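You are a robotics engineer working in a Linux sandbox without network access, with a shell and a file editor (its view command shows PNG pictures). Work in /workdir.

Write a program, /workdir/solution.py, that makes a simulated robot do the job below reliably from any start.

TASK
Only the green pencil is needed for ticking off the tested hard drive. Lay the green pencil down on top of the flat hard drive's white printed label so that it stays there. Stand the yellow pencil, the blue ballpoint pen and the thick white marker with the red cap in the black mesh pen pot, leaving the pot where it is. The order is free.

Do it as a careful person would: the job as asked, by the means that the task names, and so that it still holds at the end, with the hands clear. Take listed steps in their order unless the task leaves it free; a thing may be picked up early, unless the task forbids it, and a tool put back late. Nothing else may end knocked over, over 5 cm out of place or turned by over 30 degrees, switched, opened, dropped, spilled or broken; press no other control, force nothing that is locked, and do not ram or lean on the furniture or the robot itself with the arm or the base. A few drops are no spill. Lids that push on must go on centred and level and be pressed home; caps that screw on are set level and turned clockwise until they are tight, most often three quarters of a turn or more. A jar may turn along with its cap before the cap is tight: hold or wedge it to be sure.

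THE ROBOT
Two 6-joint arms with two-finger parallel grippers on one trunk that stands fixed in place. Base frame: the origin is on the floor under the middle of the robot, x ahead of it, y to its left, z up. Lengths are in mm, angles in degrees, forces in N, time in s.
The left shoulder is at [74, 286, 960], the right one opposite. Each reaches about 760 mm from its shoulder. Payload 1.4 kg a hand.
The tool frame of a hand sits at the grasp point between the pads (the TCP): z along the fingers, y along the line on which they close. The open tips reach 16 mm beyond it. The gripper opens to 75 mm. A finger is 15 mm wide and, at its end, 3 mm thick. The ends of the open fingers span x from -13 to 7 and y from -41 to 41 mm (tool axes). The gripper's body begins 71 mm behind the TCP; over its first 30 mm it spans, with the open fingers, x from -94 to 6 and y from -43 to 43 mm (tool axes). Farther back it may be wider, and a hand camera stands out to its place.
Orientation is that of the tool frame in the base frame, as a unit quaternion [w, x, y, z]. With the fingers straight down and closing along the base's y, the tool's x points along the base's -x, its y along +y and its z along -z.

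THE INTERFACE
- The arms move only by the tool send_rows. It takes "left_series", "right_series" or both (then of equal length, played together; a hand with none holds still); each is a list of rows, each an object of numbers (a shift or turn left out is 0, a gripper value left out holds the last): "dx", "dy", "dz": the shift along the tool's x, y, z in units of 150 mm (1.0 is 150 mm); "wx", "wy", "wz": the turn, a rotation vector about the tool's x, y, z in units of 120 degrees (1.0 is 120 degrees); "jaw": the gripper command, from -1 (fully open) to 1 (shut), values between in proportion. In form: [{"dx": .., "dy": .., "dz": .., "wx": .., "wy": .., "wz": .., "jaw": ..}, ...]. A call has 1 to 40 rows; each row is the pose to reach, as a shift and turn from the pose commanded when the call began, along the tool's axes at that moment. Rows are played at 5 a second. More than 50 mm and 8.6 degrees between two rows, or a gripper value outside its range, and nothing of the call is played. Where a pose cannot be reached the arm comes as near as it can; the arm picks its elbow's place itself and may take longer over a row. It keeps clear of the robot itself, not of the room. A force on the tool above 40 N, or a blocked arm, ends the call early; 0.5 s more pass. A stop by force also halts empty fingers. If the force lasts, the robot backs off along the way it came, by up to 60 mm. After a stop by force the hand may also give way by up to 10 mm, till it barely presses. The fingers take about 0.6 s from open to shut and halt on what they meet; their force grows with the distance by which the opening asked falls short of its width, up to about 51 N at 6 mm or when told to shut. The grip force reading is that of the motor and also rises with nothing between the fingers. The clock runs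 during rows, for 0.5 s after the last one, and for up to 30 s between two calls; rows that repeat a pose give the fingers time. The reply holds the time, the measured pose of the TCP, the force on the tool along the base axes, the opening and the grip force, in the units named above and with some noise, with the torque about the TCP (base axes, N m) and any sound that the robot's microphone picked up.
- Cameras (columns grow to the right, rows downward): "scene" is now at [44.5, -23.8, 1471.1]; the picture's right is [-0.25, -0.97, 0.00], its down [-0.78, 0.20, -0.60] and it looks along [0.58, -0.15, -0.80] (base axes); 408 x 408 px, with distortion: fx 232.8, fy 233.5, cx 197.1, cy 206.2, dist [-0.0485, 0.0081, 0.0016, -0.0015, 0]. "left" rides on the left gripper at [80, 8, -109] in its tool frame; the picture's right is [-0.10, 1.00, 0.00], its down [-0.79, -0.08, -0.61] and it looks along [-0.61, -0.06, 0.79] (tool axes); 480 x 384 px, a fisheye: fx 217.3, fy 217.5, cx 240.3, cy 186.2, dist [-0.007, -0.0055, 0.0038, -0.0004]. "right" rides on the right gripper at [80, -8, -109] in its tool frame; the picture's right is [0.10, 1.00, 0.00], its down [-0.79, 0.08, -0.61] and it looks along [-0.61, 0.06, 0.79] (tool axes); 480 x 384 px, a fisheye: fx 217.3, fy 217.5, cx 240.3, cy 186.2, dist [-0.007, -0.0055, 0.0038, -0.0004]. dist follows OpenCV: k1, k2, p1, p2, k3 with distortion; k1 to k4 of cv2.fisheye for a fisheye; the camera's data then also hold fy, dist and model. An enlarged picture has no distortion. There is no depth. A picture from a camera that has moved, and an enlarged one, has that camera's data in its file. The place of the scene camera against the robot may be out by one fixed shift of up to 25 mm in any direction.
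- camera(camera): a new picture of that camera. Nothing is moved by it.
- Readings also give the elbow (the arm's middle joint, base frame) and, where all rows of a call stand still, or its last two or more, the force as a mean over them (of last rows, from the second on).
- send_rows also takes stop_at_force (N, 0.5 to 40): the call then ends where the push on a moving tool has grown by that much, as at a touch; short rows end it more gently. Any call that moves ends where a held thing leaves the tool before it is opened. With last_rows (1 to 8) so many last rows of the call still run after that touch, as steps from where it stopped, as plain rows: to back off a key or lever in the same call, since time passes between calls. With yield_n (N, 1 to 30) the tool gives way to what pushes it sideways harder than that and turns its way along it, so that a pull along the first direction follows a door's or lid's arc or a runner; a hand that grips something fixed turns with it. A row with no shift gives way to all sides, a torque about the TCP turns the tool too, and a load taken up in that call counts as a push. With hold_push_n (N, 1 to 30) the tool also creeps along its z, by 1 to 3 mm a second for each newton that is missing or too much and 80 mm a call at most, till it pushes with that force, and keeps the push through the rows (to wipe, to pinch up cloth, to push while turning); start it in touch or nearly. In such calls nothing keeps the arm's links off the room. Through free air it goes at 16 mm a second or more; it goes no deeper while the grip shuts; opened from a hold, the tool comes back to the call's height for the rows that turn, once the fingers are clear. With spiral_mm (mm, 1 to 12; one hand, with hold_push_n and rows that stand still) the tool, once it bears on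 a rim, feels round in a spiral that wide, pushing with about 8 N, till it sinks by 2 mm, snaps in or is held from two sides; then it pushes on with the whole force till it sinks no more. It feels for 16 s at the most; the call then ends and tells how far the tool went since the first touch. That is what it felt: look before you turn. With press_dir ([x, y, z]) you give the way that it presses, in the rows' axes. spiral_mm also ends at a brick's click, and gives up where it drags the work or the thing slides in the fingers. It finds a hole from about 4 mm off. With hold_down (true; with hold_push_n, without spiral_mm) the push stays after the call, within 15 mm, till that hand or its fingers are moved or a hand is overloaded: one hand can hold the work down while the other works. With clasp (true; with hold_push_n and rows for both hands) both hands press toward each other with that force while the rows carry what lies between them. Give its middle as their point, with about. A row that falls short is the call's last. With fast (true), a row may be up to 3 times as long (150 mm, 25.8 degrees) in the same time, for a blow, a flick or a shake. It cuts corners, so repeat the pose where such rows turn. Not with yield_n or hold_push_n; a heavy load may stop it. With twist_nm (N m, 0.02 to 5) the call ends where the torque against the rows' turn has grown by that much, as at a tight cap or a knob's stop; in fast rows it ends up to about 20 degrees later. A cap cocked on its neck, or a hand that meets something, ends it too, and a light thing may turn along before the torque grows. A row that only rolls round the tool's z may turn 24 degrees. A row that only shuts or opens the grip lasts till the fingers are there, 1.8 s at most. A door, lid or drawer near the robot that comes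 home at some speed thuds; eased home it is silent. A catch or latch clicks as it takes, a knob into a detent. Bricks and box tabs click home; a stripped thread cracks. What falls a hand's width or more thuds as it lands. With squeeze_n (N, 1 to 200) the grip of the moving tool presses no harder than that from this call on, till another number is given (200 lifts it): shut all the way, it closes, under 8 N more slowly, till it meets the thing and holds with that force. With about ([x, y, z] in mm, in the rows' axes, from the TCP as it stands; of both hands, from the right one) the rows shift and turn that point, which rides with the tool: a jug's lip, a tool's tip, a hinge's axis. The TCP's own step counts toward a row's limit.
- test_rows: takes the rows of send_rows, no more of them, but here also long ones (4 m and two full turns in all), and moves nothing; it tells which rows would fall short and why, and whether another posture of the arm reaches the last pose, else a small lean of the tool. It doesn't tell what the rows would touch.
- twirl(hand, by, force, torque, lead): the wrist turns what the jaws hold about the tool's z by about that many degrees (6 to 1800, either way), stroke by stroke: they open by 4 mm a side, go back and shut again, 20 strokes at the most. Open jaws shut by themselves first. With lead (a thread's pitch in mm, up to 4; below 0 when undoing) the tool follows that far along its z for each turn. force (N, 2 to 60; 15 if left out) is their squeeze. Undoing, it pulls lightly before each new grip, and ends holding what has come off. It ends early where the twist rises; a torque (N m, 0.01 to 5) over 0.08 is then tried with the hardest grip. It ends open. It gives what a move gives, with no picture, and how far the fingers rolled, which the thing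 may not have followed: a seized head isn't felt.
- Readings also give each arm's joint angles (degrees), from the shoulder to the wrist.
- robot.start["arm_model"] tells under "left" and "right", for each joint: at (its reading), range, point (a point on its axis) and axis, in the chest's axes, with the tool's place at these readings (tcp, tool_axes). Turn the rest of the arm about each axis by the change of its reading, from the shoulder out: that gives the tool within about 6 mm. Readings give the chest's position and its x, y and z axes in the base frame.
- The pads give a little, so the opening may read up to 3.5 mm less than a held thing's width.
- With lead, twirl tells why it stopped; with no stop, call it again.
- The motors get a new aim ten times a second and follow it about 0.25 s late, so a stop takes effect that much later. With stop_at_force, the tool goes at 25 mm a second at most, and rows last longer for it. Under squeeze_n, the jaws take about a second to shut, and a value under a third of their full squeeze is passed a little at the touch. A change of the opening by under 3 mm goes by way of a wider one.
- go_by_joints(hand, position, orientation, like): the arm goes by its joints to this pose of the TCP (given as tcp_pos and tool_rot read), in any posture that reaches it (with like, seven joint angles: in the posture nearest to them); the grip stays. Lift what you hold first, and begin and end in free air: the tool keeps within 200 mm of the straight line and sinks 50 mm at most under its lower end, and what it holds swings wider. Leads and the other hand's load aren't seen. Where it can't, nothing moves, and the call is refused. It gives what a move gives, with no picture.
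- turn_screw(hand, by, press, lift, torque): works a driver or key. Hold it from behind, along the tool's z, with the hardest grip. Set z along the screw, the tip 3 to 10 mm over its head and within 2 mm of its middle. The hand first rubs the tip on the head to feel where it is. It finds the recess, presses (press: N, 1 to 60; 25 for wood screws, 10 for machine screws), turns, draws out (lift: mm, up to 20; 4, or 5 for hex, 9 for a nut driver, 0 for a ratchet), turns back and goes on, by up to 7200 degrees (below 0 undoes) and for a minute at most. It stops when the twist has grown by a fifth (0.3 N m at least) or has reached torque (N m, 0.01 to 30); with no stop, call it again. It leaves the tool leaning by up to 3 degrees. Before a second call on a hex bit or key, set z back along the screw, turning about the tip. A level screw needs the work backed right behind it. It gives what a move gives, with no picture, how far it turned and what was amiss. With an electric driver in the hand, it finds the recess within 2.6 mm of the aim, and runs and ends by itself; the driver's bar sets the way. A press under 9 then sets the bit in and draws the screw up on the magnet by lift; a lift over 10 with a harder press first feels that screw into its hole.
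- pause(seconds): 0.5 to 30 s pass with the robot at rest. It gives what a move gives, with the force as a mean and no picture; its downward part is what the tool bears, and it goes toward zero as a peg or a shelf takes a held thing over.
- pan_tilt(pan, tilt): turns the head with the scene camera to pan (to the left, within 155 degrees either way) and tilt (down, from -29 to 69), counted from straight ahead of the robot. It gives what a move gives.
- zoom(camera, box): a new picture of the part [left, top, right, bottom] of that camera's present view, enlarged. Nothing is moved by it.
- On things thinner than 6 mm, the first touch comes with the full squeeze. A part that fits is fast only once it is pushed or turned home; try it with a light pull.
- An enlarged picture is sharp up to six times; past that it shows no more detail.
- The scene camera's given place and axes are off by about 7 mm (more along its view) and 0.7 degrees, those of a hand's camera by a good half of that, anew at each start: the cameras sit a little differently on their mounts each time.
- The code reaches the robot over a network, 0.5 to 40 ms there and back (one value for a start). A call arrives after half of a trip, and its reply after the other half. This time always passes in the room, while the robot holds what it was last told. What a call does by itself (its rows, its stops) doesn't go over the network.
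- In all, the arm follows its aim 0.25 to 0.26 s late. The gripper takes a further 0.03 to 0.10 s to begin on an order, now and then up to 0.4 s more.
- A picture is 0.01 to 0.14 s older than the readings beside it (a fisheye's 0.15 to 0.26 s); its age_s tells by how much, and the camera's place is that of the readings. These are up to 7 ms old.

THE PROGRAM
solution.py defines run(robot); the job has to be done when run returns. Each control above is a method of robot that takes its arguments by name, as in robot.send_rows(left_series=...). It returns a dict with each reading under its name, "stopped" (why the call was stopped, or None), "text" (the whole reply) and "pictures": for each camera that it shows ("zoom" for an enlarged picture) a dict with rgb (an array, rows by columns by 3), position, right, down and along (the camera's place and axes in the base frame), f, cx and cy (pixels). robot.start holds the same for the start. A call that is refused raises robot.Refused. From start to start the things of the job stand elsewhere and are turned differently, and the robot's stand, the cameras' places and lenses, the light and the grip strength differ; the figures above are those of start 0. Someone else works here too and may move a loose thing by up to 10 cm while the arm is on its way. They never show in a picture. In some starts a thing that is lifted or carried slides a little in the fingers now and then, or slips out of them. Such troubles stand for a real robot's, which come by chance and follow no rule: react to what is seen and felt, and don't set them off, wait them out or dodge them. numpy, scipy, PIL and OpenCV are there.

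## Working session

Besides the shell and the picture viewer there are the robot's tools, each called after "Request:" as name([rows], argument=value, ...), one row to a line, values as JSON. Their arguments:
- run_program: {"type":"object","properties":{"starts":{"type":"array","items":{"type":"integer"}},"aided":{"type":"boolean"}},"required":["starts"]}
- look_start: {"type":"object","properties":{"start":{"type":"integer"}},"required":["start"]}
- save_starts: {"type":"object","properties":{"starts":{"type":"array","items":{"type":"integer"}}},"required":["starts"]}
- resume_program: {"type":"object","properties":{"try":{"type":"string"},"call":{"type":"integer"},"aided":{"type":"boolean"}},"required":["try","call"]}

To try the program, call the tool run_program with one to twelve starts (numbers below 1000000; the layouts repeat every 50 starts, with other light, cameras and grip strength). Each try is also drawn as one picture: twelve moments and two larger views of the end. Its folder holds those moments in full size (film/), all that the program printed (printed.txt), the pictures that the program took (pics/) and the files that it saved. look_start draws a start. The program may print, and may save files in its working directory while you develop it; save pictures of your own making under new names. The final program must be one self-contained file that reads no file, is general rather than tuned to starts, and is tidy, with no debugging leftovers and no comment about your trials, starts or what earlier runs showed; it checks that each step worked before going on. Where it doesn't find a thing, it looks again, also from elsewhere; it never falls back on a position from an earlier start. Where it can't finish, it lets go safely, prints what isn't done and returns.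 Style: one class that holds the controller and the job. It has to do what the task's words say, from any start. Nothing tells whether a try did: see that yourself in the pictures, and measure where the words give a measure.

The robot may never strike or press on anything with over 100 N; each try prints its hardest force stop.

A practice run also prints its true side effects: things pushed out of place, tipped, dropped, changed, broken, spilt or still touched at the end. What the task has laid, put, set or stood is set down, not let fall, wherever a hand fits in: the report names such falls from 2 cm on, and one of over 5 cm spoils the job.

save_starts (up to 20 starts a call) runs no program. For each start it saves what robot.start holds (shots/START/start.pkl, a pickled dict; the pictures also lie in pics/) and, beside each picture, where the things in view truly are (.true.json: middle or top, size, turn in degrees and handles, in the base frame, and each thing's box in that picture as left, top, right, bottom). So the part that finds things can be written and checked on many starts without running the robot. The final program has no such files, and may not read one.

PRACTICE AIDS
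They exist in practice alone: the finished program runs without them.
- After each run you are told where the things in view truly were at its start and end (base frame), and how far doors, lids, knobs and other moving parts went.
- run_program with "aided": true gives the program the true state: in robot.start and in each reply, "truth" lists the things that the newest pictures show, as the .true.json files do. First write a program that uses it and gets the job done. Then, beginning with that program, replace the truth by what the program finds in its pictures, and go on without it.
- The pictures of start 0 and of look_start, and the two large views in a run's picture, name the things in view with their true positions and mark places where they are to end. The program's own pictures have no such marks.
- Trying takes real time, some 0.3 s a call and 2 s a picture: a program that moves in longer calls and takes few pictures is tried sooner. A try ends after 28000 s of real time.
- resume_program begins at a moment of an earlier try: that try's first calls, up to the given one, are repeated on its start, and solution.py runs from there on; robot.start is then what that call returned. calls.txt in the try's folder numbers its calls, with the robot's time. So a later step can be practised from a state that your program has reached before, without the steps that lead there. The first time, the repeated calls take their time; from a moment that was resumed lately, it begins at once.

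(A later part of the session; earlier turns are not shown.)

```bash
cd /workdir; cat src/50_job.py
```

```text
class PenTidier:
    """The controller and the job. Poses are (TCP, tool axes) in the map's frame, unless said to be as read."""

    def __init__(self, robot):
        self.robot, self.now = robot, robot.start
        self.aim = {hand: self.reading(hand) for hand in OTHER}
        self.error = {hand: (np.zeros(3), np.eye(3)) for hand in OTHER}
        self.mount = {hand: np.zeros(3) for hand in OTHER}
        self.held = dict.fromkeys(OTHER)
        self.placed = set()
        self.scene, self.scene_lift, self.map, self.bench, self.edge = None, 0.0, None, None, None
        self.pot, self.pot_seen, self.pot_checked = None, False, False
        self.label, self.lying, self.standing, self.clutter = None, {}, {}, np.zeros((0, 3))
        self.tries, self.grips_tried = Counter(), Counter()
        self.random = np.random.default_rng(0)

    # ------------------------------------------------------------ where the arms are

    def reading(self, hand):
        w, x, y, z = self.now[hand + "_tool_rot"]
        return np.array(self.now[hand + "_tcp_pos"], float), Rotation.from_quat([x, y, z, w]).as_matrix()

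    def pose(self, hand):
        (tcp, axes), (shift, spin) = self.reading(hand), self.error[hand]
        return tcp + shift, spin @ axes

    def as_read(self, hand, tcp, axes):
        shift, spin = self.error[hand]
        return tcp - shift, spin.T @ axes

    def opening(self, hand):
        return self.now[hand + "_gripper_width"]

    def lag(self, hand):
        """How far a hand has stayed above its command."""
        return self.reading(hand)[0][2] - self.aim[hand][0][2]

    def reach_cost(self, hand, tcp, axes):
        return 4 * shortfall(inverse(hand, *self.as_read(hand, tcp, axes))[1], 12, 2.5)

    def body(self, hand, tcp, axes, balls):
        """Centres and radii of the balls of a hand and its arm."""
        q, _ = inverse(hand, *self.as_read(hand, tcp, axes))
        elbow, knuckle, wrist, yaw_axis = forward(hand, q)[2]
        arm = [wrist, wrist - 45 * yaw_axis] + [knuckle + k * (elbow - knuckle) for k in np.linspace(0, 1, 5)]
        centres = [tcp[..., None, :] + apply(axes[..., None, :, :], balls[:, :3]),
                   np.stack(arm, -2) + self.error[hand][0]]
        return np.concatenate(centres, -2), np.concatenate([balls[:, 3], ARM_BALLS])

    def present_body(self, hand):
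        return self.body(hand, *self.pose(hand), hand_balls(self.opening(hand)))

    def obstacles(self, hand, but=(), other_poses=()):
        """What a hand has to keep clear of, but for the things named; the other arm counts where it is and will be."""
        other = OTHER[hand]
        groups = [(self.clutter, 6.0)]
        for pose in [self.pose(other), *other_poses]:
            centres, radii = self.body(other, *pose, hand_balls(self.opening(other), self.held[other]))
            groups += [(centres[radii < 30], 35.0), (centres[radii >= 30], 60.0)]
        groups += [(pen_axis(kind, pen, 3)[2:-2], PENS[kind]["radius"] + BERTH.get(kind, 0))
                   for kind, pen in {**self.lying, **self.standing}.items() if kind not in but]
        if self.pot is not None:
            angle, height = combinations(np.arange(0, 360, 6), np.arange(0, POT_RIM - BENCH_Z - 1, 6))
            groups.append((self.pot + 39 * level(angle) + height[:, None] * UP, 3.0))
        if self.label is not None and "drive" not in but:
            groups.append((drive_points(self.label, DRIVE_TOP - 3), 3.0))
        radii = sorted({radius for points, radius in groups if len(points)})
        return [(cKDTree(np.concatenate([points for points, r in groups if r == radius])), radius) for radius in radii]

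    def clearance(self, hand, tcp, axes, balls, obstacles, landing=False):
        """The least gap between the arm and the obstacles or the bench. In a landing, the fingers may meet the bench,
        and the thicker parts need more room, as the hand sways."""
        centres, radii = self.body(hand, tcp, axes, balls)
        to_things = distance_to(obstacles, centres) - 8 * (landing & (radii > 6))
        to_bench = centres[..., 2] - BENCH_Z + 50 * (landing & (radii < 12))
        return (np.minimum(to_things, to_bench) - radii).min(-1)

    # ------------------------------------------------------------ moving

    def send(self, hand, poses, opening=None, **options):
        """Plays poses as the motors read them."""
        jaw = {} if opening is None else {"jaw": float(1 - 2 * opening / FULL_OPENING)}
        poses = [within_reach(hand, *pose) for pose in poses]
        for first in range(0, len(poses), 40):
            tcp, axes = self.aim[hand]
            steps = [np.concatenate([axes.T @ (p - tcp) / 150, rotvec(axes.T @ a) / 120]).tolist()
                     for p, a in poses[first:first + 40]]
            rows = [dict(zip(("dx", "dy", "dz", "wx", "wy", "wz"), step), **jaw) for step in steps]
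            self.now = self.robot.send_rows(**{hand + "_series": rows}, **options)
            trouble = self.now["stopped"] or "out of reach" in self.now["text"] and f"the {hand} arm fell short"
            self.aim[hand] = self.reading(hand) if trouble else poses[first:first + 40][-1]
            self.check_grips()
            if trouble:
                raise RuntimeError(trouble)

    def check_grips(self):
        for hand, grip in self.held.items():
            if grip is not None and self.opening(hand) < 2:
                self.held[hand], self.pot_checked = None, False
                raise RuntimeError(f"the {hand} hand has lost the {PENS[grip['kind']]['name']}")

    def set_opening(self, hand, opening):
        self.send(hand, [self.aim[hand]] * 3, opening, squeeze_n=SQUEEZE)

    def slide(self, hand, goal, step=12.0):
        """Goes straight to a pose, keeping the lead that the command has over the lagging arm."""
        aim, here, goal = self.aim[hand], self.reading(hand), self.as_read(hand, *goal)
        end = aim[0] + goal[0] - here[0], goal[1] @ here[1].T @ aim[1]
        count = int(max(np.linalg.norm(end[0] - aim[0]) / step, np.linalg.norm(rotvec(end[1] @ aim[1].T)) / 3)) + 1
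        self.send(hand, [between(aim, end, min(k / count, 1)) for k in range(1, count + 2)])

    def shift(self, hand, by, step=12.0):
        tcp, axes = self.pose(hand)
        self.slide(hand, (tcp + by, axes), step)

    def carrying_risk(self, grip, tcp, axes):
        """For each way, how much nearer than at its ends the gripped pen comes to the pot, should it sag, and to the
        bench's edge, should it slip out."""
        if grip is None or self.pot is None:
            return np.zeros(len(tcp))
        points = tcp[..., None, :] + apply(axes[..., None, :, :], sagging(grip))
        aside = np.linalg.norm((points - self.pot)[..., :2], axis=-1)
        at_pot = np.minimum(POT_RIM + 62 - points[..., 2], POT_OUTSIDE + 20 - aside).max(-1).clip(0)
        at_edge = (50 - self.from_edge(tcp + axes @ grip["centre"])).clip(0) / 2
        return sum(depth.max(-1) - depth[:, [0, -1]].max(-1) for depth in (at_pot, at_edge))

    def route(self, hand, goal):
        """Joint angles along a clear way to a pose: straight in the joints, or by one or two places between."""
        start, end = inverse(hand, *self.aim[hand])[0], inverse(hand, *self.as_read(hand, *goal))[0]
        balls, obstacles = hand_balls(self.opening(hand), self.held[hand]), self.obstacles(hand)
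        shift, spin = self.error[hand]
        for count, spread in ((1, 0), (150, 10), (200, 25)):
            corners = start + np.array([0, 0.3, 0.7, 1])[:, None] * (end - start) + np.zeros((count, 4, 6))
            detour = self.random.normal(0, spread, (count, 1, 6)) + self.random.normal(0, spread / 2, (count, 2, 6))
            corners[:, 1:3] = (corners[:, 1:3] + detour - [0, spread / 2, 0, 0, 0, 0]).clip(*(JOINT_RANGE + [2, -2]).T)
            share = np.linspace(0, 1, 11)[:, None]
            q = (corners[:, :-1, None] * (1 - share) + corners[:, 1:, None] * share).reshape(count, -1, 6)
            tcp, axes, _ = forward(hand, q)
            gaps = self.clearance(hand, tcp + shift, spin @ axes, balls, obstacles)
            from_ends = np.linalg.norm(tcp[:, :, None] - tcp[:1, None, [0, -1]], axis=-1)
            wanted = (gaps[:1, None, [0, -1]] - 3 + from_ends / 4).min(-1).clip(max=35)
            lack = (wanted - gaps).clip(0).max(-1) + (NEAREST_X - tcp[..., 0]).clip(0).max(-1) * (self.map is not None)
            risk = self.carrying_risk(self.held[hand], tcp + shift, spin @ axes)
            lack += risk.clip(max=3)
            cost = 10 * lack + 2 * risk + np.linalg.norm(np.diff(corners, axis=1), axis=-1).sum(-1)
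            if lack[cost.argmin()] < (12 if spread == 25 else 3):
                return corners[cost.argmin()]
        return None

    def travel(self, hand, goals, opening=None):
        """Goes to the first of the poses to which there is a clear way."""
        corners = next((way for goal in goals if (way := self.route(hand, goal)) is not None), None)
        if corners is None:
            raise RuntimeError(f"no clear way for the {hand} arm")
        way = np.concatenate([np.linspace(a, b, 120) for a, b in zip(corners, corners[1:])])
        tcp, axes, _ = forward(hand, ndimage.uniform_filter1d(np.pad(way, ((20, 20), (0, 0)), "edge"), 31, axis=0))
        turns = np.linalg.norm(rotvec(axes[1:] @ axes[:-1].transpose(0, 2, 1)), axis=1)
        pace = 1.0 if self.held[hand] is None else 0.75
        rows = np.cumsum(np.maximum(np.linalg.norm(np.diff(tcp, axis=0), axis=1) / 38, turns / 6.8) / pace)
        share = np.linspace(0, 1, int(rows[-1] * 1.15) + 3)[1:]
        picks = np.searchsorted(rows, rows[-1] * (0.75 * share + 0.25 * share ** 2 * (3 - 2 * share)))
        picks = [*np.minimum(picks + 1, len(tcp) - 1), -1]
        self.send(hand, [(tcp[i], axes[i]) for i in picks], opening)

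    def park(self, hand):
        """Raises a hand out of the scene camera's view of the bench, with its fingertips before the wall."""
        side = np.sign(ARM_BASE[hand][1])
        (shift, spin), tcp = self.error[hand], np.array([470, 450 * side, 1170])
        if np.linalg.norm(self.reading(hand)[0] - tcp) > 30:
            opening = FULL_OPENING if self.held[hand] is None else None
            self.travel(hand, [(tcp + shift, spin @ tool_axes(np.array(15 * side), np.array(100)))], opening)

    def come_down(self, hand, goal, heights, way=UP):
        """Goes to the given heights over a pose in turn, along a way that may slant."""
        for height in heights:
            self.slide(hand, (goal[0] + height * way, goal[1]))
            if self.lag(hand) > 17:
                raise RuntimeError(f"something is in the way of the {hand} hand")

    def touch_down(self, hand, goal, heights, way=UP):
        """Comes down, at last in small steps, till the hand stalls for longer than friction makes it; then eases off.
        A stall high over the goal has to last longer, and till the command lies well below the hand."""
        self.come_down(hand, goal, heights, way)
        height, missed = self.pose(hand)[0][2] - goal[0][2], 0.0
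        while missed < 4 + np.clip(height - 5, 0, 5) or height > 3 and self.lag(hand) < 10:
            if height < -24:
                raise RuntimeError(f"the {hand} hand met nothing to set down on")
            self.shift(hand, -2.5 * (way if height > 0 else UP))
            before, height = height, self.pose(hand)[0][2] - goal[0][2]
            missed = missed + 2.5 - (before - height) if before - height < 0.9 else 0.0
        self.shift(hand, (missed - 1) * UP)

    # ------------------------------------------------------------ looking

    def scene_view(self, box):
        view = as_view(self.robot.zoom(camera="scene", box=[float(v) for v in box])["pictures"]["zoom"])
        return dict(view, position=view["position"] + self.scene_lift * UP)

    def hand_view(self, hand, box=None):
        if box is None:
            view = as_view(self.robot.camera(camera=hand)["pictures"][hand])
        else:
            view = as_view(self.robot.zoom(camera=hand, box=[float(v) for v in box])["pictures"]["zoom"])
        return dict(view, position=view["position"] + view["axes"] @ self.mount[hand])

    def on_map(self, hand, view):
        shift, spin = self.error[hand]
        return moved(view, self.reading(hand)[0], np.concatenate([rotvec(spin), shift]))

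    def measure_mount(self, hand):
        """Finds where the hand's camera truly sits from where it shows the fingertips."""
        view, (tcp, axes) = self.hand_view(hand, [155, 85, 325, 255]), self.reading(hand)
        tips = tcp + (TIP_CORNER + [0, self.opening(hand) / 2, 0]) * [[1, -1, 1], [1, 1, 1]] @ axes.T
        pixels = [finger_tip(view, guess) for guess in project(view, tips)]
        if all(pixel is not None for pixel in pixels):
            self.mount[hand] = least_squares(
                lambda x: (project(dict(view, position=view["position"] + view["axes"] @ x), tips) - pixels).ravel(),
                np.zeros(3), bounds=(-16, 16)).x

    def look(self, hand):
        """A picture of the hand's camera, fitted to the map by the bench's grain, which tells where the hand is.
        None if it does not fit."""
        raw = self.hand_view(hand)
        hidden = own_hand_mask(raw, *self.reading(hand), self.opening(hand))
        for doubt in (16, 90) if hand in self.placed else (90,):
            change = register(self.on_map(hand, raw), hidden, self.bench, self.pose(hand)[0], doubt)
            if change is not None:
                shift, spin = self.error[hand]
                self.error[hand] = shift + change[3:], turn(change[:3]) @ spin
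                self.placed.add(hand)
                return self.on_map(hand, raw)
        return None

    def look_from_higher(self, hand):
        """A second look; where that does not fit the map either, the hand is taken to be off as it was before."""
        tcp, axes = self.pose(hand)
        self.shift(hand, 65 * UP)
        view = self.look(hand) or self.on_map(hand, self.hand_view(hand))
        self.come_down(hand, (tcp, axes), [30, 0])
        return view

    def survey(self):
        """Maps the bench with the arms out of view and finds the things on it. The higher hand mostly goes first, but
        not always, as it may be hemmed in by the other."""
        for hand in sorted(OTHER, key=lambda hand: self.random.normal(-self.pose(hand)[0][2], 50)):
            self.park(hand)
        self.now = self.robot.pan_tilt(pan=0, tilt=52)
        scene = as_view(self.robot.camera(camera="scene")["pictures"]["scene"])
        self.scene = dict(scene, position=scene["position"] + self.scene_lift * UP)
        tiles = [self.scene_view(box) for box in tile_boxes(self.scene)]
        if self.map is None:
            for hand in OTHER:
                self.measure_mount(hand)
            self.scene_lift = (scene["position"][2] - BENCH_Z) * (1 / map_scale(top_view(tiles)) - 1)
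            for view in [self.scene, *tiles]:
                view["position"] = view["position"] + self.scene_lift * UP
< truncated lines 259-469 >
... in self.standing.items())]) + 18 - POT_FLOOR

    def best_insertion(self, grip, slots, obstacles, seen=None):
        """The best way to lower the gripped pen into the pot: (cost, tool pose, the way up from there). A hand whose
        pen has been seen had better stay as it is; one whose pen did not show leaves the scene camera's way. A finger
        that the pencil leans on would drag it along the rim on leaving."""
        hand, rise = grip["hand"], self.hover_height()
        centres, ups, slot_cost = slots
        slot, azimuth = combinations(np.argsort(slot_cost)[:80], np.arange(-130, 131, 6))
        slot = slot.astype(int)
        tcp, axes = holding_poses(grip, centres[slot], -grip["end"] * ups[slot], level(azimuth))
        way = UP + SLANT * (ups[slot] / ups[slot, 2:] - UP)
        cost = slot_cost[slot] + np.max([self.reach_cost(hand, tcp + k * way, axes) for k in (0, rise + 25)], 0)
        in_the_way = (level(azimuth) @ level(bearing(self.pot - self.scene["position"]))).clip(0) ** 12
        cost += in_the_way * (12 if seen is False else 1)
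        if grip["kind"] == "yellow":
            cost += 5 * (axes[:, 2, 1] / np.linalg.norm(ups[slot, :2], axis=1)) ** 4
        if seen:
            here = self.pose(hand)
            cost += np.linalg.norm(rotvec(axes @ here[1].T), axis=1) / 10
            cost += np.linalg.norm((tcp + rise * way - here[0])[:, :2], axis=1) / 15
        best = np.argsort(cost)[:min(1100, max(np.isfinite(cost).sum(), 1))]
        balls = hand_balls(2 * PENS[grip["kind"]]["radius"] + 6)
        gaps = [self.clearance(hand, (tcp + k * way)[best], axes[best], balls, obstacles) for k in (-4, 20)]
        cost = cost[best] + 14 * shortfall(np.min(gaps, 0), 10, -3)
        i = best[cost.argmin()]
        return cost.min(), (tcp[i], axes[i]), way[i]

    def label_spots(self, hand):
        """Ways for the pencil to lie across the label's middle: centres, directions and costs."""
        headings = self.label["heading"] + np.arange(0, 360, 7.5)
        centres = np.tile(self.label["centre"] + PENS["green"]["radius"] * UP, (len(headings), 1))
        ends = centres[:, None] + level(headings)[:, None] * np.array([-86, -74, -62, 62, 74, 86])[:, None]
        gap = distance_to(self.obstacles(hand, ("green", "drive")), ends + 6 * UP).min(-1)
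        aslant = np.sin(np.radians(headings - self.label["heading"])) ** 2
        return centres, level(headings), 6 * shortfall(gap, 16, 4) + aslant

    def free_spots(self, hand, kind):
        """Ways for a pen to lie on bare bench: centres, directions and costs."""
        x, y, heading = combinations(np.arange(30, 200, 30), np.arange(-420, 421, 35), np.arange(0, 360, 20))
        centres = np.stack([x + self.edge[0] + self.edge[1] * y, y, np.full(len(x), BENCH_Z + PENS[kind]["radius"])], 1)
        line = centres[:, None] + level(heading)[:, None] * np.linspace(-0.5, 0.5, 9)[:, None] * PENS[kind]["length"]
        cost = 4 * shortfall(distance_to(self.obstacles(hand, [kind]), line).min(-1), 70, 22)
        cost += 3 * shortfall(self.from_edge(line).min(-1), 50, 8)
        free = np.isfinite(cost)
        return centres[free], level(heading[free]), cost[free]

    def plan(self, kind):
        """The grip for the pen, or None; if no good one does the job at once, with spots to lay it on first."""
        pen = PENS[kind]
        middle = [(pen["length"] / 2, 1), (pen["length"] / 2, -1)]
        obstacles = {hand: self.around_pen(hand, kind) for hand in OTHER}
        if kind == "green":
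            spots = {hand: self.label_spots(hand) for hand in OTHER}
            choices = list(grips(kind, middle))
        else:
            spots = self.slots_for(kind)
            choices = list(grips(kind, zip(pen["grips"], (1, -1))))

        @cache
        def onward(i):
            grip, hand = choices[i], choices[i]["hand"]
            if kind == "green":
                return self.best_landing(grip, *spots[hand], LAYING_ROLLS, self.obstacles(hand, (kind, "drive")))[0]
            return self.best_insertion(grip, spots, obstacles[hand])[0] + 2 * ((kind, grip["end"]) == ("blue", -1))

        def pick_cost(grip):
            return self.best_pick(grip, obstacles[grip["hand"]])[0] + self.grips_tried[kind, grip["hand"], grip["end"]]

        picks = [pick_cost(grip) for grip in choices]
        cost, i = min((pick + (onward(i) if np.isfinite(pick) else 0), i) for i, pick in enumerate(picks))
        options = [(cost, choices[i], None)]
        effort = 4 * self.tries[kind] - 1.5
        if cost > effort + 0.5:
            centres, directions, extra = self.free_spots("left", kind)
            extra += np.linalg.norm(centres - self.lying[kind]["centre"], axis=1) / 400
            extra += np.min([self.landing_costs(grip, centres, directions, [0])[2][:, 0] + grip["cost"] + onward(i)
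                             for i, grip in enumerate(choices)], 0)
            stations = list(product(pen["length"] * np.array([0.2, 0.5, 0.8]), (1, -1)))
            for grip in grips(kind, stations, (0, -15, 15, -30, 30, -42, 42)):
                to_beat = min(option[0] for option in options) - effort - extra.min()
                if grip["cost"] < to_beat and (cost := pick_cost(grip)) < to_beat:
                    cost += self.best_landing(grip, centres, directions, extra, (0, -6, 6), obstacles[grip["hand"]])[0]
                    options.append((cost + effort, grip, (centres, directions, extra)))
        cost, grip, spots = min(options, key=lambda option: option[0])
        return dict(grip, spots=spots, tries=0) if np.isfinite(cost) else None

    def plan_after_look(self, kind):
        """A pen that seems out of reach may lie higher, and so nearer, than the map shows it."""
        hand = "left" if self.lying[kind]["centre"][1] > 0 else "right"
        view = self.watch(hand, pen_axis(kind, self.lying[kind], 20), [self.scene["position"]])
        if view is not None:
            self.check_lying_pen(view, kind)
        self.park(hand)
        return self.plan(kind)

    # ------------------------------------------------------------ handling

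    def pick(self, grip):
        hand, kind = grip["hand"], grip["kind"]
        name, thickness = PENS[kind]["name"], 2 * PENS[kind]["radius"]
        obstacles = self.around_pen(hand, kind)
        tcp, axes = self.best_pick(grip, obstacles)[1]
        self.travel(hand, [(tcp + 75 * UP, axes)], FULL_OPENING)
        self.come_down(hand, (tcp, axes), [50])
        self.check_lying_pen(self.look(hand) or self.look_from_higher(hand), kind)
        cost, goal = self.best_pick(grip, obstacles)
        if not np.isfinite(cost):
            raise RuntimeError(f"the {name} is out of this grip's reach")
        self.set_opening(hand, grip["opening"])
        self.touch_down(hand, goal, [36, 22, 9])
        self.set_opening(hand, 0)
        if not -4.5 < self.opening(hand) - thickness < 5:
            self.set_opening(hand, grip["opening"])
            raise RuntimeError(f"the {hand} hand has missed the {name}")
        slip = (goal[0] - self.pose(hand)[0]) @ goal[1] @ grip["direction"]
        self.held[hand] = dict(grip, centre=grip["centre"] + slip * grip["direction"])
        del self.lying[kind]
        self.shift(hand, 85 * UP)

    def let_go(self, hand, slack, rise):
        self.set_opening(hand, 2 * (PENS[self.held[hand]["kind"]]["radius"] + slack))
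        self.held[hand] = None
        self.shift(hand, rise * UP)

    def lay(self, hand, spots, onto_label=False):
        """Lays the held pen on the best of the spots."""
        grip = self.held[hand]
        cost, goal = self.best_landing(grip, *spots, LAYING_ROLLS, self.obstacles(hand, ["drive"] * onto_label))
        if not np.isfinite(cost):
            raise RuntimeError(f"no place to lay the {PENS[grip['kind']]['name']}")
        self.travel(hand, [(goal[0] + 75 * UP, goal[1])])
        self.come_down(hand, goal, [50])
        view = self.look(hand) or self.look_from_higher(hand)
        if onto_label and not shows_label(view, self.label):
            raise RuntimeError("the label is not where it was")
        self.touch_down(hand, goal, [36, 24, 12])
        self.let_go(hand, 4, 85)

    def held_pen(self, hand):
        grip, (tcp, axes) = self.held[hand], self.pose(hand)
        return dict(centre=tcp + axes @ grip["centre"], direction=axes @ grip["direction"])

    def check_held_pen(self, hand, goal):
        """Corrects the hand's place and the pen's place in it by what the other cameras show, if they show it."""
        grip, (tcp, axes), pen = self.held[hand], self.pose(hand), self.held_pen(hand)
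        points = np.concatenate([self.pot_space(0)[::6], pen_axis(grip["kind"], pen, 9)])
        views = self.pot_views(points, [goal])
        point = tcp + axes @ grip["point"]
        pen = find_held_pen(views, grip["kind"], pen, point, axes)
        if pen is None:
            return False
        off = pen["centre"] + (grip["point"] - grip["centre"]) @ grip["direction"] * pen["direction"] - point
        slid = np.clip(off @ pen["direction"] / 3, -5, 5) * pen["direction"]
        self.error[hand] = self.error[hand][0] + off - slid, self.error[hand][1]
        grip.update(centre=axes.T @ (pen["centre"] - tcp - off + slid), direction=axes.T @ pen["direction"])
        return True

    def insert(self, hand):
        """Stands the held pen in the pot, once the other hand has seen it close over its place there."""
        grip, seen, rise = self.held[hand], None, self.hover_height()
        kind, slots = grip["kind"], self.slots_for(grip["kind"])
        for _ in range(5):
            cost, goal, way = self.best_insertion(grip, slots, self.obstacles(hand), seen)
            if not np.isfinite(cost):
                break
            tcp, axes = self.pose(hand)
            aside = np.linalg.norm((goal[0] + rise * way - tcp)[:2])
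            if seen and aside < 20 and np.linalg.norm(rotvec(goal[1] @ axes.T)) < 9:
                self.lower_into_pot(hand, goal, way)
                return
            self.park(OTHER[hand])
            self.travel(hand, [(goal[0] + (rise + 25) * way, goal[1])])
            self.come_down(hand, goal, [rise + 10 * (seen is None)], way)
            seen = self.check_held_pen(hand, goal)
        raise RuntimeError(f"no way to stand the {PENS[kind]['name']} in the pot")

    def lower_into_pot(self, hand, goal, way):
        kind, rise, self.pot_checked = self.held[hand]["kind"], self.hover_height(), False
        self.touch_down(hand, goal, [rise + 14, rise, *np.linspace(rise - 14, 11, 9)], way)
        if self.pose(hand)[0][2] - goal[0][2] > 12:
            raise RuntimeError(f"the {PENS[kind]['name']} does not go down to the pot's floor")
        room = self.clearance(hand, *self.pose(hand), hand_balls(2 * PENS[kind]["radius"]), self.obstacles(hand))
        self.standing[kind] = self.held_pen(hand)
        self.let_go(hand, np.clip(room - 8, 3, 8), 90)

    # ------------------------------------------------------------ the job

    def undone(self):
        kinds = [kind for kind in FOR_THE_POT if kind not in self.standing]
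        pencil = self.lying.get("green")
        if not (pencil and self.label) or (np.abs(on_label(self.label, pencil["centre"])) > LABEL_SIZE / 2 - 12).any():
            kinds.append("green")
        return kinds

    def take_stock(self):
        """Finds out where everything is now."""
        self.survey()
        if self.pot_seen and (not self.pot_checked or set(self.missing()) & set(FOR_THE_POT)):
            self.check_pot()
        self.search()
        if self.pot_seen and not self.pot_checked:
            self.check_pot()
        for hand in OTHER:
            self.park(hand)

    def place_missing(self, kind):
        return ("label" if kind == "green" else "pot") in self.missing()

    def deliver(self, hand):
        """Takes the held pen to its place, or lays it on the bench to be gripped anew."""
        grip = self.held[hand]
        kind, grip["tries"] = grip["kind"], grip["tries"] + 1
        if grip["tries"] > 2 or self.place_missing(kind):
            self.lay(hand, self.free_spots(hand, kind))
        elif grip["spots"] is not None:
            self.lay(hand, grip["spots"])
        elif kind == "green":
            self.lay(hand, self.label_spots(hand), onto_label=True)
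        else:
            self.insert(hand)

    def step(self):
        """Does the next thing; False if there is nothing left to try."""
        self.take_stock()
        if not any(self.held.values()):
            kinds = [kind for kind in self.undone() if self.tries[kind] < 2 * TRIES_IN_A_ROW]
            if not kinds:
                return False
            kind = min(kinds, key=lambda kind: self.tries[kind] // TRIES_IN_A_ROW)
            if kind in self.missing() or self.place_missing(kind):
                self.tries[kind] += TRIES_IN_A_ROW
                raise RuntimeError("not in sight: " + ", ".join(self.missing()))
            self.tries[kind] += 1
            grip = self.plan(kind) or self.plan_after_look(kind)
            if grip is None:
                raise RuntimeError(f"no way to reach the {PENS[kind]['name']}")
            self.grips_tried[kind, grip["hand"], grip["end"]] += 1
            self.pick(grip)
        self.deliver(next(hand for hand in OTHER if self.held[hand]))
        return True

    def recover(self):
        """Takes the hands straight up, and sets their commands to where they are."""
        for hand in OTHER:
            if self.held[hand] is not None:
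                self.set_opening(hand, 0)
            tcp = self.pose(hand)[0]
            over_pot = self.pot is not None and np.linalg.norm((tcp - self.pot)[:2]) < 2 * POT_OUTSIDE
            self.shift(hand, max((1090 if over_pot else 860) - tcp[2], 0) * UP)
            self.aim[hand] = self.reading(hand)
            self.now = self.robot.go_by_joints(hand=hand, position=self.now[hand + "_tcp_pos"],
                                               orientation=self.now[hand + "_tool_rot"],
                                               like=self.now[hand + "_joint angles"])

    def work(self):
        troubles = (RuntimeError, ValueError, self.robot.Refused)
        for _ in range(36):
            try:
                if not self.step():
                    break
            except troubles as trouble:
                print("Trying again:", trouble)
                for _ in range(3):
                    with suppress(*troubles):
                        self.recover()
                        break
        for hand in OTHER:
            with suppress(*troubles):
                if self.held[hand] is not None:
                    self.lay(hand, self.free_spots(hand, self.held[hand]["kind"]))
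                self.park(hand)
        print("Not done: " + ", ".join(PENS[kind]["name"] for kind in self.undone()) if self.undone() else "Done.")


def run(robot):
    PenTidier(robot).work()
```

```bash
cd /workdir; sed -n 255,472p src/50_job.py
```

```text
                self.measure_mount(hand)
            self.scene_lift = (scene["position"][2] - BENCH_Z) * (1 / map_scale(top_view(tiles)) - 1)
            for view in [self.scene, *tiles]:
                view["position"] = view["position"] + self.scene_lift * UP
        self.map = top_view(tiles)
        self.bench = grain(log_grey(self.map), self.map["rgb"].max(-1) > 0)
        self.edge = find_front_edge(self.map)
        self.pot_seen = self.note_pot([self.map])
        self.label, self.lying = None, {}
        self.note_things(self.map)

    def missing(self):
        """The names of the things that are still needed but not found."""
        at_hand = [*self.lying, *self.standing, *(grip["kind"] for grip in self.held.values() if grip)]
        return ([kind for kind in JOB if kind not in at_hand] + ["pot"] * (not self.pot_seen)
                + ["label"] * (self.label is None))

    def note_things(self, view):
        """Seeks the label and the lying pens in a view, as far as they are not found yet."""
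        self.label = self.label or find_label(view)
        for kind in JOB:
            if kind in self.missing():
                self.note_lying_pen(view, kind)
        self.clutter = find_clutter(self.map, self.outlines(), self.edge)

    def outlines(self):
        """For each known thing, points that span it."""
        outlines = [np.concatenate([pen_axis(kind, pen, 40) + PENS[kind]["radius"] * level(angle)
                                    for angle in range(0, 360, 45)])
                    for kind, pen in {**self.lying, **self.standing}.items()]
        if self.pot is not None:
            outlines.append(self.pot_space(146))
        if self.label is not None:
            outlines.append(np.concatenate([drive_points(self.label, z) for z in (BENCH_Z, DRIVE_TOP)]))
        return outlines

    def pot_space(self, height):
        angle, z = combinations(np.arange(0, 360, 20), (0, height))
        return self.pot + POT_OUTSIDE * level(angle) + z[:, None] * UP

    def note_pot(self, views):
        """Whether the views show the pot. If it has been moved, the pens in it go along and have to be checked."""
        pot, score = find_pot(views)
        if score > 0.33 and (self.pot is None or np.linalg.norm(pot - self.pot) > 3):
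            for pen in self.standing.values():
                pen["centre"] = pen["centre"] + pot - self.pot
            self.pot, self.pot_checked = pot, False
        return score > 0.33

    def from_pot(self, kind, pen):
        return np.inf if self.pot is None else np.linalg.norm((pen_axis(kind, pen) - self.pot)[:, :2], axis=1).min()

    def note_lying_pen(self, view, kind):
        """Seeks a lying pen. One that stands in the pot looks much like one that lies right behind it."""
        pen = find_lying_pen(view, kind, self.edge[0] + WORK_DEPTH)
        if pen is None or self.from_pot(kind, pen) < POT_INSIDE:
            return
        if self.label is not None:
            eye = view["position"]
            raised = on_plane(eye, pen["centre"] - eye, DRIVE_TOP + PENS[kind]["radius"])
            if (np.abs(on_label(self.label, raised)) < DRIVE_SIZE / 2).all():
                pen = settle_lying_pen(view, kind, raised, bearing(pen["direction"]))
        self.lying[kind] = pen

    def check_lying_pen(self, view, kind):
        """Checks a pen's pose by a hand's view. Where the map disagrees, the pen may lie on top of something."""
        pen, eye, fits = self.lying[kind], self.scene["position"], []
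        for rise in (0, 4, 8, 12, 16):
            mapped = dict(pen, centre=on_plane(eye, pen["centre"] - eye, pen["centre"][2] + rise))
            seen = settle_lying_pen(view, kind, mapped["centre"], bearing(pen["direction"]))
            astray = np.linalg.norm(pen_axis(kind, seen) - pen_axis(kind, mapped), axis=1).max()
            if seen["score"] > 0.4 and astray < 18:
                fits.append((max(astray, 5) + rise / 2, seen if astray > 7 else mapped))
        if not fits:
            raise RuntimeError(f"the {PENS[kind]['name']} is not where it was")
        self.lying[kind] = min(fits, key=lambda fit: fit[0])[1]

    def viewpoints(self, hand, points, eyes, other_poses):
        """Poses from which a hand sees the points, past the other arm and from another side than the eyes; the best
        comes first."""
        middle = points.mean(0) * [1, 1, 0]
        azimuth, glance, distance, height, tilt = combinations(
            np.arange(-150, 151, 10), (-24, 0, 24), np.arange(180, 521, 30), np.arange(990, 1151, 40),
            np.arange(10, 61, 10))
        eye = middle - distance[:, None] * level(azimuth) + height[:, None] * UP
        axes = tool_axes(azimuth + glance, tilt)
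        tcp = eye - axes @ CAMERA_AT
        cost = self.reach_cost(hand, tcp, axes) + shortfall(tcp[:, 0], NEAREST_X + 40, NEAREST_X + 15)
        cost += np.hypot(distance, height - points[:, 2].mean()) / 70 + (glance / 30) ** 2
        cost += self.random.uniform(0, 0.6, len(cost))
        for other in eyes:
            cost += 8 * (level(azimuth) @ level(bearing(middle - other))) ** 6
        tcp, axes, eye, cost = (values[np.isfinite(cost)] for values in (tcp, axes, eye, cost))
        rays = (points - eye[:, None]) @ axes
        rise = np.degrees(np.arctan2(-rays[..., 0], rays[..., 2]))
        cost += 3 * shortfall(rise.min(-1), 12, -6) + 3 * shortfall(-rise.max(-1), -46, -60)
        tcp, axes, eye, rays, cost = (values[np.argsort(cost)[:1400]] for values in (tcp, axes, eye, rays, cost))
        balls = hand_balls(FULL_OPENING)
        cost += 5 * shortfall(self.clearance(hand, tcp, axes, balls, self.obstacles(hand, (), other_poses)), 60, 25)
        cost += 20 * screened(eye, points, *self.present_body(OTHER[hand]))
        fingers = balls[balls[:, 3] < 14]
        cost += 20 * screened(CAMERA_AT, CAMERA_AT + rays, fingers[:, :3], fingers[:, 3] + 4)
        return [(tcp[i], axes[i]) for i in np.argsort(cost)[:40:5] if np.isfinite(cost[i])]

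    def watch(self, hand, points, eyes, other_poses=()):
        """A look of a hand at the points, or None."""
        poses = self.viewpoints(hand, points, eyes, other_poses)
        if not poses:
            return None
        self.travel(hand, poses, FULL_OPENING)
        return self.look(hand)

    def pot_views(self, points, other_poses=()):
        """Enlarged views of points at the pot from different sides: the scene camera's, unless an arm hides them, and
        at least two of the free hands. Views that do not show the pot in its place are left out."""
        views = []
        if sum(screened(self.scene["position"], points, *self.present_body(hand)) for hand in OTHER) < 0.3:
            views += aimed_at_pot(self.scene_view(zoom_box(self.scene, points)), self.pot)
        eyes, wanted = [view["position"] for view in views], len(views) + 2
        for hand in (self.free_hands() * 5)[:5]:
            view = self.watch(hand, points, eyes, other_poses)
            eyes.append(self.pose(hand)[0] + self.pose(hand)[1] @ CAMERA_AT)
            if view is not None:
                views += aimed_at_pot(self.on_map(hand, self.hand_view(hand, zoom_box(view, points))), self.pot)
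            if len(views) >= wanted and parallax(views, self.pot) > 0.55:
                break
        if len(views) < 2:
            raise RuntimeError("the pot does not show where it was")
        return views

    def free_hands(self):
        return [hand for hand in OTHER if self.held[hand] is None]

    def check_pot(self):
        """Finds which pens stand in the pot, and how. The black one hardly shows among the others: it is kept."""
        views = self.pot_views(self.pot_space(175))
        kinds = [kind for kind in FOR_THE_POT if kind in self.standing or kind in self.missing()
                 or kind in self.lying and self.from_pot(kind, self.lying[kind]) < 2 * POT_OUTSIDE]
        for kind in ["red", *kinds]:
            before = self.standing.pop(kind, None)
            pen = find_standing_pen(views, kind, self.pot, self.standing)
            if before and pen_score(views, kind, before["centre"], before["direction"]) > pen["score"] - 0.1:
                pen = dict(before, score=pen["score"])
            if pen["score"] > (0.25 if before else 0.33):
                self.standing[kind] = pen
                self.lying.pop(kind, None)
        if "black" not in self.standing:
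            self.standing["black"] = find_leaning_pen(views, "black", self.pot, self.standing)
        self.pot_checked = True

    def search(self):
        """Seeks what is missing on the map and then with the hands' cameras, which see behind things."""
        self.note_things(self.map)
        for hand, y in product(self.free_hands(), (380, 200, 20)):
            if self.missing():
                middle = np.array([self.edge[0] + 170, y * np.sign(ARM_BASE[hand][1]), BENCH_Z])
                self.park(OTHER[hand])
                view = self.watch(hand, middle + 80 * level(np.arange(0, 360, 90)), [self.scene["position"]])
                if view is not None:
                    self.pot_seen = self.pot_seen or self.note_pot([view])
                    self.note_things(view)

    # ------------------------------------------------------------ planning

    def from_edge(self, points):
        return points[..., 0] - self.edge[0] - self.edge[1] * points[..., 1]

    def landing_costs(self, grip, centres, directions, rolls):
        """For each pose of a lying pen and each roll about it: the tool's pose and the cost of reaching it."""
        directions, rolls = np.broadcast_arrays(directions[:, None], np.array(rolls, float)[:, None])
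        tcp, axes = holding_poses(grip, centres[:, None], directions, turn((directions * rolls).reshape(-1, 3)).reshape(
            *rolls.shape, 3) @ -UP)
        cost = np.maximum(self.reach_cost(grip["hand"], tcp, axes), self.reach_cost(grip["hand"], tcp + 75 * UP, axes))
        return tcp, axes, cost + (rolls[..., 0] / (3.5 + PENS[grip["kind"]]["radius"])) ** 2

    def best_landing(self, grip, centres, directions, extra, rolls, obstacles):
        """The best of the ways to have the gripped pen lie at one of the poses: (cost, tool pose). A finger that comes
        down beyond the bench's edge would catch on it."""
        tcp, axes, cost = self.landing_costs(grip, centres, directions, rolls)
        cost = cost + np.reshape(extra, (-1, 1))
        best = np.unravel_index(np.argsort(cost, axis=None)[:min(40, max(np.isfinite(cost).sum(), 1))], cost.shape)
        tcp, axes, cost = tcp[best], axes[best], cost[best]
        balls = hand_balls(grip["opening"])
        gaps = [self.clearance(grip["hand"], tcp + rise * UP, axes, balls, obstacles, True) for rise in (0, 35, 70)]
        cost = cost + 8 * shortfall(np.min(gaps, 0), 16, 0)
        cost += ((grip["opening"] / 2 + 8 - self.from_edge(tcp + 16 * axes[..., 2])).clip(0) / 4) ** 2
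        i = cost.argmin()
        return cost[i], (tcp[i], axes[i])

    def around_pen(self, hand, kind):
        """What a hand has to keep clear of as it picks a pen, which may lie on the drive."""
        return self.obstacles(hand, [kind, "drive"] if self.lying[kind]["centre"][2] > DRIVE_TOP else [kind])

    def best_pick(self, grip, obstacles):
        kind, cost = grip["kind"], grip["cost"]
        pen = swung(self.lying[kind], grip, grip["skew"])
        if grip["skew"]:
            swept = [pen_axis(kind, swung(self.lying[kind], grip, k * grip["skew"])) for k in (0.3, 0.65, 1)]
            cost += 4 * shortfall(distance_to(obstacles, np.array(swept)).min() - PENS[kind]["radius"], 20, 3)
        return self.best_landing(grip, pen["centre"][None], pen["direction"][None], cost,
                                 (0, -4, 4, -8, 8, -12, 12, -16, 16), obstacles)

    def slots_for(self, kind):
        """Ways for the pen to stand in the pot: centres, ways up and costs."""
        others = []
        for other, pen in self.standing.items():
            line = on_plane(pen["centre"], pen["direction"], POT_FLOOR + SLOT_LEVELS * (POT_RIM - POT_FLOOR))
            others.append(((line - self.pot)[:, :2], PENS[other]["radius"] + BERTH.get(other, 0) / 2))
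        to_come = [other for other in FOR_THE_POT if other != kind and other not in self.standing]
        foot, top, cost = pot_slots([kind, *to_come], others, -unit(self.pot[:2]), 160)
        return *standing_pose(kind, self.pot, foot, top), cost - cost.min()

    def hover_height(self):
        """How far above the pot's floor a pen's foot clears the pens in it."""
        return max([POT_RIM + 48, *(pen_axis(*item)[:, 2].max() for item in self.standing.items())]) + 18 - POT_FLOOR

    def best_insertion(self, grip, slots, obstacles, seen=None):
        """The best way to lower the gripped pen into the pot: (cost, tool pose, the way up from there). A hand whose
```

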